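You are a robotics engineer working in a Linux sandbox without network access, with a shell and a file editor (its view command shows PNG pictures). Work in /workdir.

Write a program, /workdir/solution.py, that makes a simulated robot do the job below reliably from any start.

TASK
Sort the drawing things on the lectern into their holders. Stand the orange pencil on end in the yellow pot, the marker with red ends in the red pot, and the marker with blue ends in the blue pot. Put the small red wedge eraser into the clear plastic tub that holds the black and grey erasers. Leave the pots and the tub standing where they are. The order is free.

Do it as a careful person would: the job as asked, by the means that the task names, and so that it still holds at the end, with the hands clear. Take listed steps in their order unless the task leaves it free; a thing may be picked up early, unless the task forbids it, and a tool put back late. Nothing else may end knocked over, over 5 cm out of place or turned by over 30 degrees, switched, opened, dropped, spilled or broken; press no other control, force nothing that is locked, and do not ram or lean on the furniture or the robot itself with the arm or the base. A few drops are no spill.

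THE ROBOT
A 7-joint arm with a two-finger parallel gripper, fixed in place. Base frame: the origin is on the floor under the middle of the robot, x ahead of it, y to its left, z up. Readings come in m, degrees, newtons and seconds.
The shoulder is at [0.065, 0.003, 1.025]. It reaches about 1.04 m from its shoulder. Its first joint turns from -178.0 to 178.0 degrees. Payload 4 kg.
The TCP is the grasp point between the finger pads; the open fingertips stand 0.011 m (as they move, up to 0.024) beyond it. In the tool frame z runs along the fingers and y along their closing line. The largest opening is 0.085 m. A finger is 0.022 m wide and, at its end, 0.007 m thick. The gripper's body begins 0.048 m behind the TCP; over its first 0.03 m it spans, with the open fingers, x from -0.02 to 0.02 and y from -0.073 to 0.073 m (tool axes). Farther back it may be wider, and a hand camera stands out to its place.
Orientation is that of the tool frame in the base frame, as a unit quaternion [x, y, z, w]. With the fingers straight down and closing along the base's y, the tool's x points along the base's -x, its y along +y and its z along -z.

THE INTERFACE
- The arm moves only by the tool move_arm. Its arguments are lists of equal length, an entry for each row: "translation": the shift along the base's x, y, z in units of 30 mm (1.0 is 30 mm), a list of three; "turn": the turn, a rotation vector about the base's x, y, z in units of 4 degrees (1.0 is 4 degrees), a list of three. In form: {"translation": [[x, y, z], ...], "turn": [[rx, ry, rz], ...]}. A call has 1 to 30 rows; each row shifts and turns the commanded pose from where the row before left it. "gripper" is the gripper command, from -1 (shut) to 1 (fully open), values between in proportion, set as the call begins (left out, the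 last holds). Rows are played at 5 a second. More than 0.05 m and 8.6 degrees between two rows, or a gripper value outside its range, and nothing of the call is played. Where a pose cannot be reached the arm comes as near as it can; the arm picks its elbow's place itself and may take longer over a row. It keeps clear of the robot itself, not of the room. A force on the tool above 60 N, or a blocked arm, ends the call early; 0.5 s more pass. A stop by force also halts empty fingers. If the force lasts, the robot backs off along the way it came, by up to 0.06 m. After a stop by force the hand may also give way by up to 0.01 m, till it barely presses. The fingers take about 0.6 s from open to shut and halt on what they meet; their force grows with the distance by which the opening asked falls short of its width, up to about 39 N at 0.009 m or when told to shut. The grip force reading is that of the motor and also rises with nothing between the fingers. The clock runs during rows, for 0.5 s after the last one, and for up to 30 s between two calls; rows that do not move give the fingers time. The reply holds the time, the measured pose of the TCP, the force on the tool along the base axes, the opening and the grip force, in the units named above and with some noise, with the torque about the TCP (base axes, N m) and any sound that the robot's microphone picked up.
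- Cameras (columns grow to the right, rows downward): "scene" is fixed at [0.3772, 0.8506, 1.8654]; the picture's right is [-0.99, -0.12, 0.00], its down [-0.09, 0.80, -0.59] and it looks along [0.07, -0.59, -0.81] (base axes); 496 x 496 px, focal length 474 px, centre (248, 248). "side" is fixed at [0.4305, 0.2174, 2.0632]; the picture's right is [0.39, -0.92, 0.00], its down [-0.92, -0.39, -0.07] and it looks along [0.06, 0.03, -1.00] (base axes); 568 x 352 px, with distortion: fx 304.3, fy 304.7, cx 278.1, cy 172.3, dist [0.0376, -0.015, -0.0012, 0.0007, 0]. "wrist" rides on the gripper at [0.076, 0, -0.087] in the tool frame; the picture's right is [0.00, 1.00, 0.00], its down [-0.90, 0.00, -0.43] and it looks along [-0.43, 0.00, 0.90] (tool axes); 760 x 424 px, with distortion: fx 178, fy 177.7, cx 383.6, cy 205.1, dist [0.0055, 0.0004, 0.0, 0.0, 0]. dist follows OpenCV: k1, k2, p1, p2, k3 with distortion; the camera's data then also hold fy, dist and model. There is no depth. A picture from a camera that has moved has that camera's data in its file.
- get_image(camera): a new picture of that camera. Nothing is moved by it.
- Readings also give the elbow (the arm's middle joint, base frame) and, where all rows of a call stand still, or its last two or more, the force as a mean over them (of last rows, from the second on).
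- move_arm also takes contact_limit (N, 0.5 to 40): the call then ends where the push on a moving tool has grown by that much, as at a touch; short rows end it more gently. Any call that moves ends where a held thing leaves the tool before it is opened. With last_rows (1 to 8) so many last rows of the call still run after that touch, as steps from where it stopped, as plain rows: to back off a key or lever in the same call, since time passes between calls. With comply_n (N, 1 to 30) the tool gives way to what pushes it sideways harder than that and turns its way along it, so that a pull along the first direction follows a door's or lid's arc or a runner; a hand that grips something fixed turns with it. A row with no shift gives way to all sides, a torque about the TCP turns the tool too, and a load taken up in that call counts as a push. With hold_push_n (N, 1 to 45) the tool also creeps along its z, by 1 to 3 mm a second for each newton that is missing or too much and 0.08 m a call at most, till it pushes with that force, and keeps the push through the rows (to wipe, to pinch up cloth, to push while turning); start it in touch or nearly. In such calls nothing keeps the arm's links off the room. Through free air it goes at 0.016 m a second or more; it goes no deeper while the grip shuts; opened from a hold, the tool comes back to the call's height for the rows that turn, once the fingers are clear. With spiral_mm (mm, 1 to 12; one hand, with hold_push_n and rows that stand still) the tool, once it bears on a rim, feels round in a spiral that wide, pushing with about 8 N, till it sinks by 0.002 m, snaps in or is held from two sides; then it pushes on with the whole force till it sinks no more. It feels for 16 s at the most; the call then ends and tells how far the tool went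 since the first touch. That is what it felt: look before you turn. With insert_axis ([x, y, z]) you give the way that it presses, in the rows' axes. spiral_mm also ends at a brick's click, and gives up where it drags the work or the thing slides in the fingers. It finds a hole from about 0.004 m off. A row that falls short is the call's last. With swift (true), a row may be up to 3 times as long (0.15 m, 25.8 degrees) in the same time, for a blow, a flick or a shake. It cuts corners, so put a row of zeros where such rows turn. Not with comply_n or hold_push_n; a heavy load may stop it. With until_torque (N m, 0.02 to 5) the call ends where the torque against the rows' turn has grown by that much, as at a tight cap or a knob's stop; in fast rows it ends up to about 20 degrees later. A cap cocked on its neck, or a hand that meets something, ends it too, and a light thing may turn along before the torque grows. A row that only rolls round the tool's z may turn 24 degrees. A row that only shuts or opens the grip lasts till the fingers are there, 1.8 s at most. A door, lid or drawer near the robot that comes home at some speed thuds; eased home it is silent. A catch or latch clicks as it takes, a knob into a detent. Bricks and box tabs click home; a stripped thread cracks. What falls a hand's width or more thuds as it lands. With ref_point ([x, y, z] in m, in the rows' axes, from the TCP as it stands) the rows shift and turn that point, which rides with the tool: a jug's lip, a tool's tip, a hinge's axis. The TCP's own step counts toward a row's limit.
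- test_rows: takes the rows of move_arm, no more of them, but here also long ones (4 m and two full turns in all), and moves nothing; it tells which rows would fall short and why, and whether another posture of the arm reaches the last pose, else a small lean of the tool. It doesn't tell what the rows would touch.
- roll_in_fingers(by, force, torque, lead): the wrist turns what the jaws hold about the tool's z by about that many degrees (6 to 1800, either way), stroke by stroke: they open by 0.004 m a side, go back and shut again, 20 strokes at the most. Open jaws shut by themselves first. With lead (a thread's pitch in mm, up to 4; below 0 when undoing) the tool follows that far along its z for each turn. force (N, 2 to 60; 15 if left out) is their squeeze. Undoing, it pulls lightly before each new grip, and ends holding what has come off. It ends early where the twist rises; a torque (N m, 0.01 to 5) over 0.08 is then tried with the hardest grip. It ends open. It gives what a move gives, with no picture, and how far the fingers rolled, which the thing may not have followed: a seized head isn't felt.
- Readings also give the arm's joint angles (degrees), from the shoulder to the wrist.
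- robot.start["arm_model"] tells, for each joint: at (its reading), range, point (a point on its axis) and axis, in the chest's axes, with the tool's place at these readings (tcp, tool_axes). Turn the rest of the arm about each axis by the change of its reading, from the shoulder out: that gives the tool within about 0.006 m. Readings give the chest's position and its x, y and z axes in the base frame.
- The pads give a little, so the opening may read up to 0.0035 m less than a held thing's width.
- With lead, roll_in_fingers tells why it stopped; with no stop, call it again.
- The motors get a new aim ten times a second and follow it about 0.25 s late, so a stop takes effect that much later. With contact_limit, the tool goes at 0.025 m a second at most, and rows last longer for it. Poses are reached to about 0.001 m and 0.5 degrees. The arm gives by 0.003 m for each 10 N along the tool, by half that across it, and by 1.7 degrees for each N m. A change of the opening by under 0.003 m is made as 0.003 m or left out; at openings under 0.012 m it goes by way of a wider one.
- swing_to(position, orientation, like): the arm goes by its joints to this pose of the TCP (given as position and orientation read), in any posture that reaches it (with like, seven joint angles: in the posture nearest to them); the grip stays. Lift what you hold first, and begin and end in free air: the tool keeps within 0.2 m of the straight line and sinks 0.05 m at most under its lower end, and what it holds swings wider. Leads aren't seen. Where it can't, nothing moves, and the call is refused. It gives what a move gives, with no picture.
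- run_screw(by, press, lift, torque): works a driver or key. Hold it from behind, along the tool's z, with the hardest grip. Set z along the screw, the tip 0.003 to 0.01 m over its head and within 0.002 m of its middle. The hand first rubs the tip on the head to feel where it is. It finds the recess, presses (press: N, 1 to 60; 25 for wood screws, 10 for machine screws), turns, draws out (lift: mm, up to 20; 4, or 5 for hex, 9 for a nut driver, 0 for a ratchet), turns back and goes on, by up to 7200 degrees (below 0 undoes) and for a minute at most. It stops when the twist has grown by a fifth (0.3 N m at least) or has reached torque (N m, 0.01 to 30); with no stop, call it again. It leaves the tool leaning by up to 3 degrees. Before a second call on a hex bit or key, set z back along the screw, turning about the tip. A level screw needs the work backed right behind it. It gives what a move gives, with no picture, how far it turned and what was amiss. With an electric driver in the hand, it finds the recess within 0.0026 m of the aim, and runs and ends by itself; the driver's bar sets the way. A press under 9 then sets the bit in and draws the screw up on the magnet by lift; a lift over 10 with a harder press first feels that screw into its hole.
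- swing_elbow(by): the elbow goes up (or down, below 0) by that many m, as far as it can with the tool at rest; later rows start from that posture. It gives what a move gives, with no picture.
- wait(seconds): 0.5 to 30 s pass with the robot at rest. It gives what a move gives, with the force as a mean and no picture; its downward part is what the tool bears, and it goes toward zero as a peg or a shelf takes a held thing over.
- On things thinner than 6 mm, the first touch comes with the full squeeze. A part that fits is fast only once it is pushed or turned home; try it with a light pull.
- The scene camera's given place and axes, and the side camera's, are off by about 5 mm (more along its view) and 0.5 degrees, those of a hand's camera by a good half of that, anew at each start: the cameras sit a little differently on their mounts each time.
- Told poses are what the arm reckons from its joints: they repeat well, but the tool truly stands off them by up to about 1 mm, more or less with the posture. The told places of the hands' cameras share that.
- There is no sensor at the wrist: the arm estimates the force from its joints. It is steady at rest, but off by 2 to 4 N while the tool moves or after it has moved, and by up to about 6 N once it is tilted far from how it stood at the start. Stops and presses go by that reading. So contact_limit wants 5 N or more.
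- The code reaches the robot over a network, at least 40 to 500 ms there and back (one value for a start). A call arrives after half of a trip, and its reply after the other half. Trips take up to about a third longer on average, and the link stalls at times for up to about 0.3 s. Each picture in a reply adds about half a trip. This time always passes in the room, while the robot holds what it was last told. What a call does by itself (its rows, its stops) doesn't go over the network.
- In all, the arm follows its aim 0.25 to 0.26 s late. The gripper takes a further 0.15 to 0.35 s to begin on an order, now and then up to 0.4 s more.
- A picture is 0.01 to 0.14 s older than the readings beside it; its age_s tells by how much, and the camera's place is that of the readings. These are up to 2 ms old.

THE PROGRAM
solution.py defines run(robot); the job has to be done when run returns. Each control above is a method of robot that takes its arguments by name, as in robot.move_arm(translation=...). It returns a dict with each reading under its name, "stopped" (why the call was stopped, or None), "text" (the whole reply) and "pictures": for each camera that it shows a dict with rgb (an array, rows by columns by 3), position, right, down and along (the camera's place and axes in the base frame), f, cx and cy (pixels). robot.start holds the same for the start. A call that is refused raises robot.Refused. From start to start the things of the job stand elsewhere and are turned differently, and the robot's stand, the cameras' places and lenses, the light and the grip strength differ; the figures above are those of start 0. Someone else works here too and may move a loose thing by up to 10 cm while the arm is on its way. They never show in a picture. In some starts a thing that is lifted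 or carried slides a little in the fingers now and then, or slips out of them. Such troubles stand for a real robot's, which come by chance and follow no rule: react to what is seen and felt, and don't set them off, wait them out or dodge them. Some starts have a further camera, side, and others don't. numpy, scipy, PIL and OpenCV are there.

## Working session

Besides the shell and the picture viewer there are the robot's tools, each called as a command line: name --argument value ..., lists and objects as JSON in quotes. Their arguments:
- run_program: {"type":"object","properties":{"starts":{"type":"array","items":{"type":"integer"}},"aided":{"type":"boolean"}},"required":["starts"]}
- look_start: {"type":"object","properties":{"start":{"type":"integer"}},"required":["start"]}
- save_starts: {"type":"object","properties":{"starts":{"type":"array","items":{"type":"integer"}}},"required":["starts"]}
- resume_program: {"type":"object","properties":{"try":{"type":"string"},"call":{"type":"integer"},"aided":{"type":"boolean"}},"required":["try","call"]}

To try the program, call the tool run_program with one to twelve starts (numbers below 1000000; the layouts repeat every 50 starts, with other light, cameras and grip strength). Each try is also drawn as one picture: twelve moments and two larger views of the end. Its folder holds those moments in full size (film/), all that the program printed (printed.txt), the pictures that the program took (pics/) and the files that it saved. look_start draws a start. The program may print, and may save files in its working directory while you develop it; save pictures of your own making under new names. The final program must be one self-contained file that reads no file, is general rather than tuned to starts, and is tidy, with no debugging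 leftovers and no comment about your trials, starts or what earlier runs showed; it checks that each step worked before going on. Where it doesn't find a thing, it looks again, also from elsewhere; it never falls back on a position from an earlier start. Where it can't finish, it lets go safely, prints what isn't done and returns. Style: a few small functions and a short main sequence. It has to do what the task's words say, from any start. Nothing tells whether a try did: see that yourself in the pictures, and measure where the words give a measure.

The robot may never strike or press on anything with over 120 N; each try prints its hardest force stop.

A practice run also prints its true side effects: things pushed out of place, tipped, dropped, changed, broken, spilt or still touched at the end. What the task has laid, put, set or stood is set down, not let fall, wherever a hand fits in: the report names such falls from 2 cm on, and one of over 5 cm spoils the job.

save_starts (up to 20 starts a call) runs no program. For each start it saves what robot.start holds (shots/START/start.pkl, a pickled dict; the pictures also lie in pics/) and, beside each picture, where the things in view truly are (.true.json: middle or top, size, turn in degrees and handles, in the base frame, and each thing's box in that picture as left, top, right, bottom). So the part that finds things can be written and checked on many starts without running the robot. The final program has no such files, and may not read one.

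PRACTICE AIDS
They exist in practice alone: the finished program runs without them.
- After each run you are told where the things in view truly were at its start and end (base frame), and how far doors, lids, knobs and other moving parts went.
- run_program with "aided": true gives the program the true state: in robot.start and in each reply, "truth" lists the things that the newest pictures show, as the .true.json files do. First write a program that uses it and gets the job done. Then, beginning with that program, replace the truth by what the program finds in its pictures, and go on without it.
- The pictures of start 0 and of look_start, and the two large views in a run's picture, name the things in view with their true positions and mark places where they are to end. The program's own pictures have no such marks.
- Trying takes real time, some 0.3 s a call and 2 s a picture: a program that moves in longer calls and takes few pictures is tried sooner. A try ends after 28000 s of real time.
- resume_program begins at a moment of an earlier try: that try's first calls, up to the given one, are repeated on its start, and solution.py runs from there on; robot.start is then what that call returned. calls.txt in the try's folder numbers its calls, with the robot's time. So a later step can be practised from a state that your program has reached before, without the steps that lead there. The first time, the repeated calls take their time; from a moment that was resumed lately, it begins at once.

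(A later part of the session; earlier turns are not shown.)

```bash
cd /workdir && python - <<'E'
import pickle,json
L=pickle.load(open('/workdir/runs/004_start0/log.pkl','rb'))
for t in L:
    if t[1]=='wrist': print(t[0],t[1],list(t[2].keys()), list(t[2]['pictures'][t[1]].keys())); break
print([ (t[0],t[1]) for t in L])
print(L[0][3])
print(json.dumps(t[2].get('truth'))[:1500])
E
ls runs/004_start0 runs/004_start0/pics | head -40; cat runs/004_start0/calls.txt | head
```

```text
survey wrist ['stopped', 'text', 'taken', 'truth', 'pictures'] ['position', 'right', 'down', 'along', 'f', 'cx', 'cy', 'fy', 'dist', 'model', 'age_s', 'rgb']
[('swing', None), ('survey', 'wrist'), ('go', None), ('fw0', 'wrist'), ('go', None), ('fw1', 'wrist'), ('go', None), ('fw2', 'wrist'), ('go', None), ('go', None), ('tub0', 'wrist'), ('go', None), ('tub1', 'wrist'), ('go', None), ('tub2', 'wrist'), ('go', None), ('er1', 'wrist'), ('go', None), ('er0', 'wrist'), ('go', None), ('go', None), ('m1', 'wrist'), ('go', None), ('go', None), ('go', None), ('m0', 'wrist'), ('go', None)]
{'stopped': None, 'text': 't: 8.0\nposition: [0.5, 0.2501, 1.1993]\norientation: [0.942, 0.254, 0.211, -0.055]\nft_force: [-0.3, 1.1, 0.0]\nwrist_torque: [-0.04, -0.13, 0.07]\nopening: 0.0853\nfinger_force: 0.1\njoint angles: [33.7, 8.4, 5.4, 74.5, -1.4, 71.9, 1.8]\nelbow: [0.115, 0.03, 1.4411]\nchest position: [-0.0001, -0.0001, 1.0249]\nchest axes: [[1.0, 0.0, 0.0], [0.0, 1.0, 0.0], [0.0, 0.0, 1.0]]', 't': 8.0, 'position': [0.5, 0.2501, 1.1993], 'orientation': [0.942, 0.254, 0.211, -0.055], 'ft_force': [-0.3, 1.1, 0.0], 'wrist_torque': [-0.04, -0.13, 0.07], 'opening': 0.0853, 'finger_force': 0.1, 'joint angles': [33.7, 8.4, 5.4, 74.5, -1.4, 71.9, 1.8], 'elbow': [0.115, 0.03, 1.4411], 'chest position': [-0.0001, -0.0001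, 1.0249], 'chest axes': [[1.0, 0.0, 0.0], [0.0, 1.0, 0.0], [0.0, 0.0, 1.0]]}
[{"name": "drawing pencil", "centre": [0.71, 0.031, 0.987], "size": [0.174, 0.008, 0.007], "yaw": 90.0, "tilt": 25, "foot_top_z": [0.946, 1.027]}, {"name": "brush pot", "centre": [0.47, 0.053, 0.995], "size": [0.08, 0.076, 0.1], "yaw": 19.0, "tilt": 0, "foot_top_z": [0.945, 1.045]}, {"name": "sketch marker", "centre": [0.424, 0.228, 0.952], "size": [0.144, 0.015, 0.015], "yaw": 42.0, "tilt": 0, "foot_top_z": [0.945, 0.96]}, {"name": "brush pot", "centre": [0.55, 0.29, 0.995], "size": [0.08, 0.076, 0.1], "yaw": -90.0, "tilt": 0, "foot_top_z": [0.945, 1.045]}, {"name": "sketch marker", "centre": [0.523, 0.579, 0.952], "size": [0.144, 0.015, 0.015], "yaw": 92.0, "tilt": 0, "foot_top_z": [0.945, 0.96]}, {"name": "brush pot", "centre": [0.599, 0.45, 0.995], "size": [0.08, 0.076, 0.1], "yaw": -27.0, "tilt": 0, "foot_top_z": [0.945, 1.045]}, {"name": "wedge eraser", "centre": [0.595, 0.088, 0.95], "size": [0.022, 0.021, 0.011], "yaw": -155.0, "tilt": 0, "foot_top_z": [0.945, 0.956]}, {"name": "plastic tub", "centre": [0.71, 0.045, 0.979], "size": [0.164, 0.16, 0.069], "yaw": -90.0, "tilt": 0, "foot_top_z": [0.945, 1.014]}, {"name": "wedge eraser", "centre": [0.686, 0.078, 0.954], "size": [0.022, 0.021, 0.011], "yaw": -144.0, "tilt": 0, "foot_top_z": [0.949, 0.96]}, {"name": "keyboard next key", "centre": [0.738, 0.372, 0.964], "handles": [[0.738, 0.372, 0.966]], "moves": "slides", "axis": [0.0, 0.0, -1.0], "now": -0.0, "shut_open": [0.0, 0.002]}, {"name": "wedge eraser", "centre": [
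runs/004_start0:
calls.txt
film
film.png
log.pkl
pics
printed.txt
solution.py

runs/004_start0/pics:
000_scene.json
000_scene.png
000_side.json
000_side.png
000_wrist.json
000_wrist.png
003_wrist.json
003_wrist.png
005_wrist.json
005_wrist.png
008_wrist.json
008_wrist.png
010_wrist.json
010_wrist.png
014_wrist.json
014_wrist.png
017_wrist.json
017_wrist.png
019_wrist.json
019_wrist.png
022_wrist.json
022_wrist.png
024_wrist.json
024_wrist.png
028_wrist.json
028_wrist.png
033_wrist.json
033_wrist.png
1 8.0 s swing_to
2 8.2 s get_image
3 11.0 s move_arm
4 11.2 s get_image
5 13.4 s move_arm
6 13.6 s get_image
7 17.2 s move_arm
8 17.4 s get_image
9 19.9 s move_arm
10 22.9 s move_arm
```

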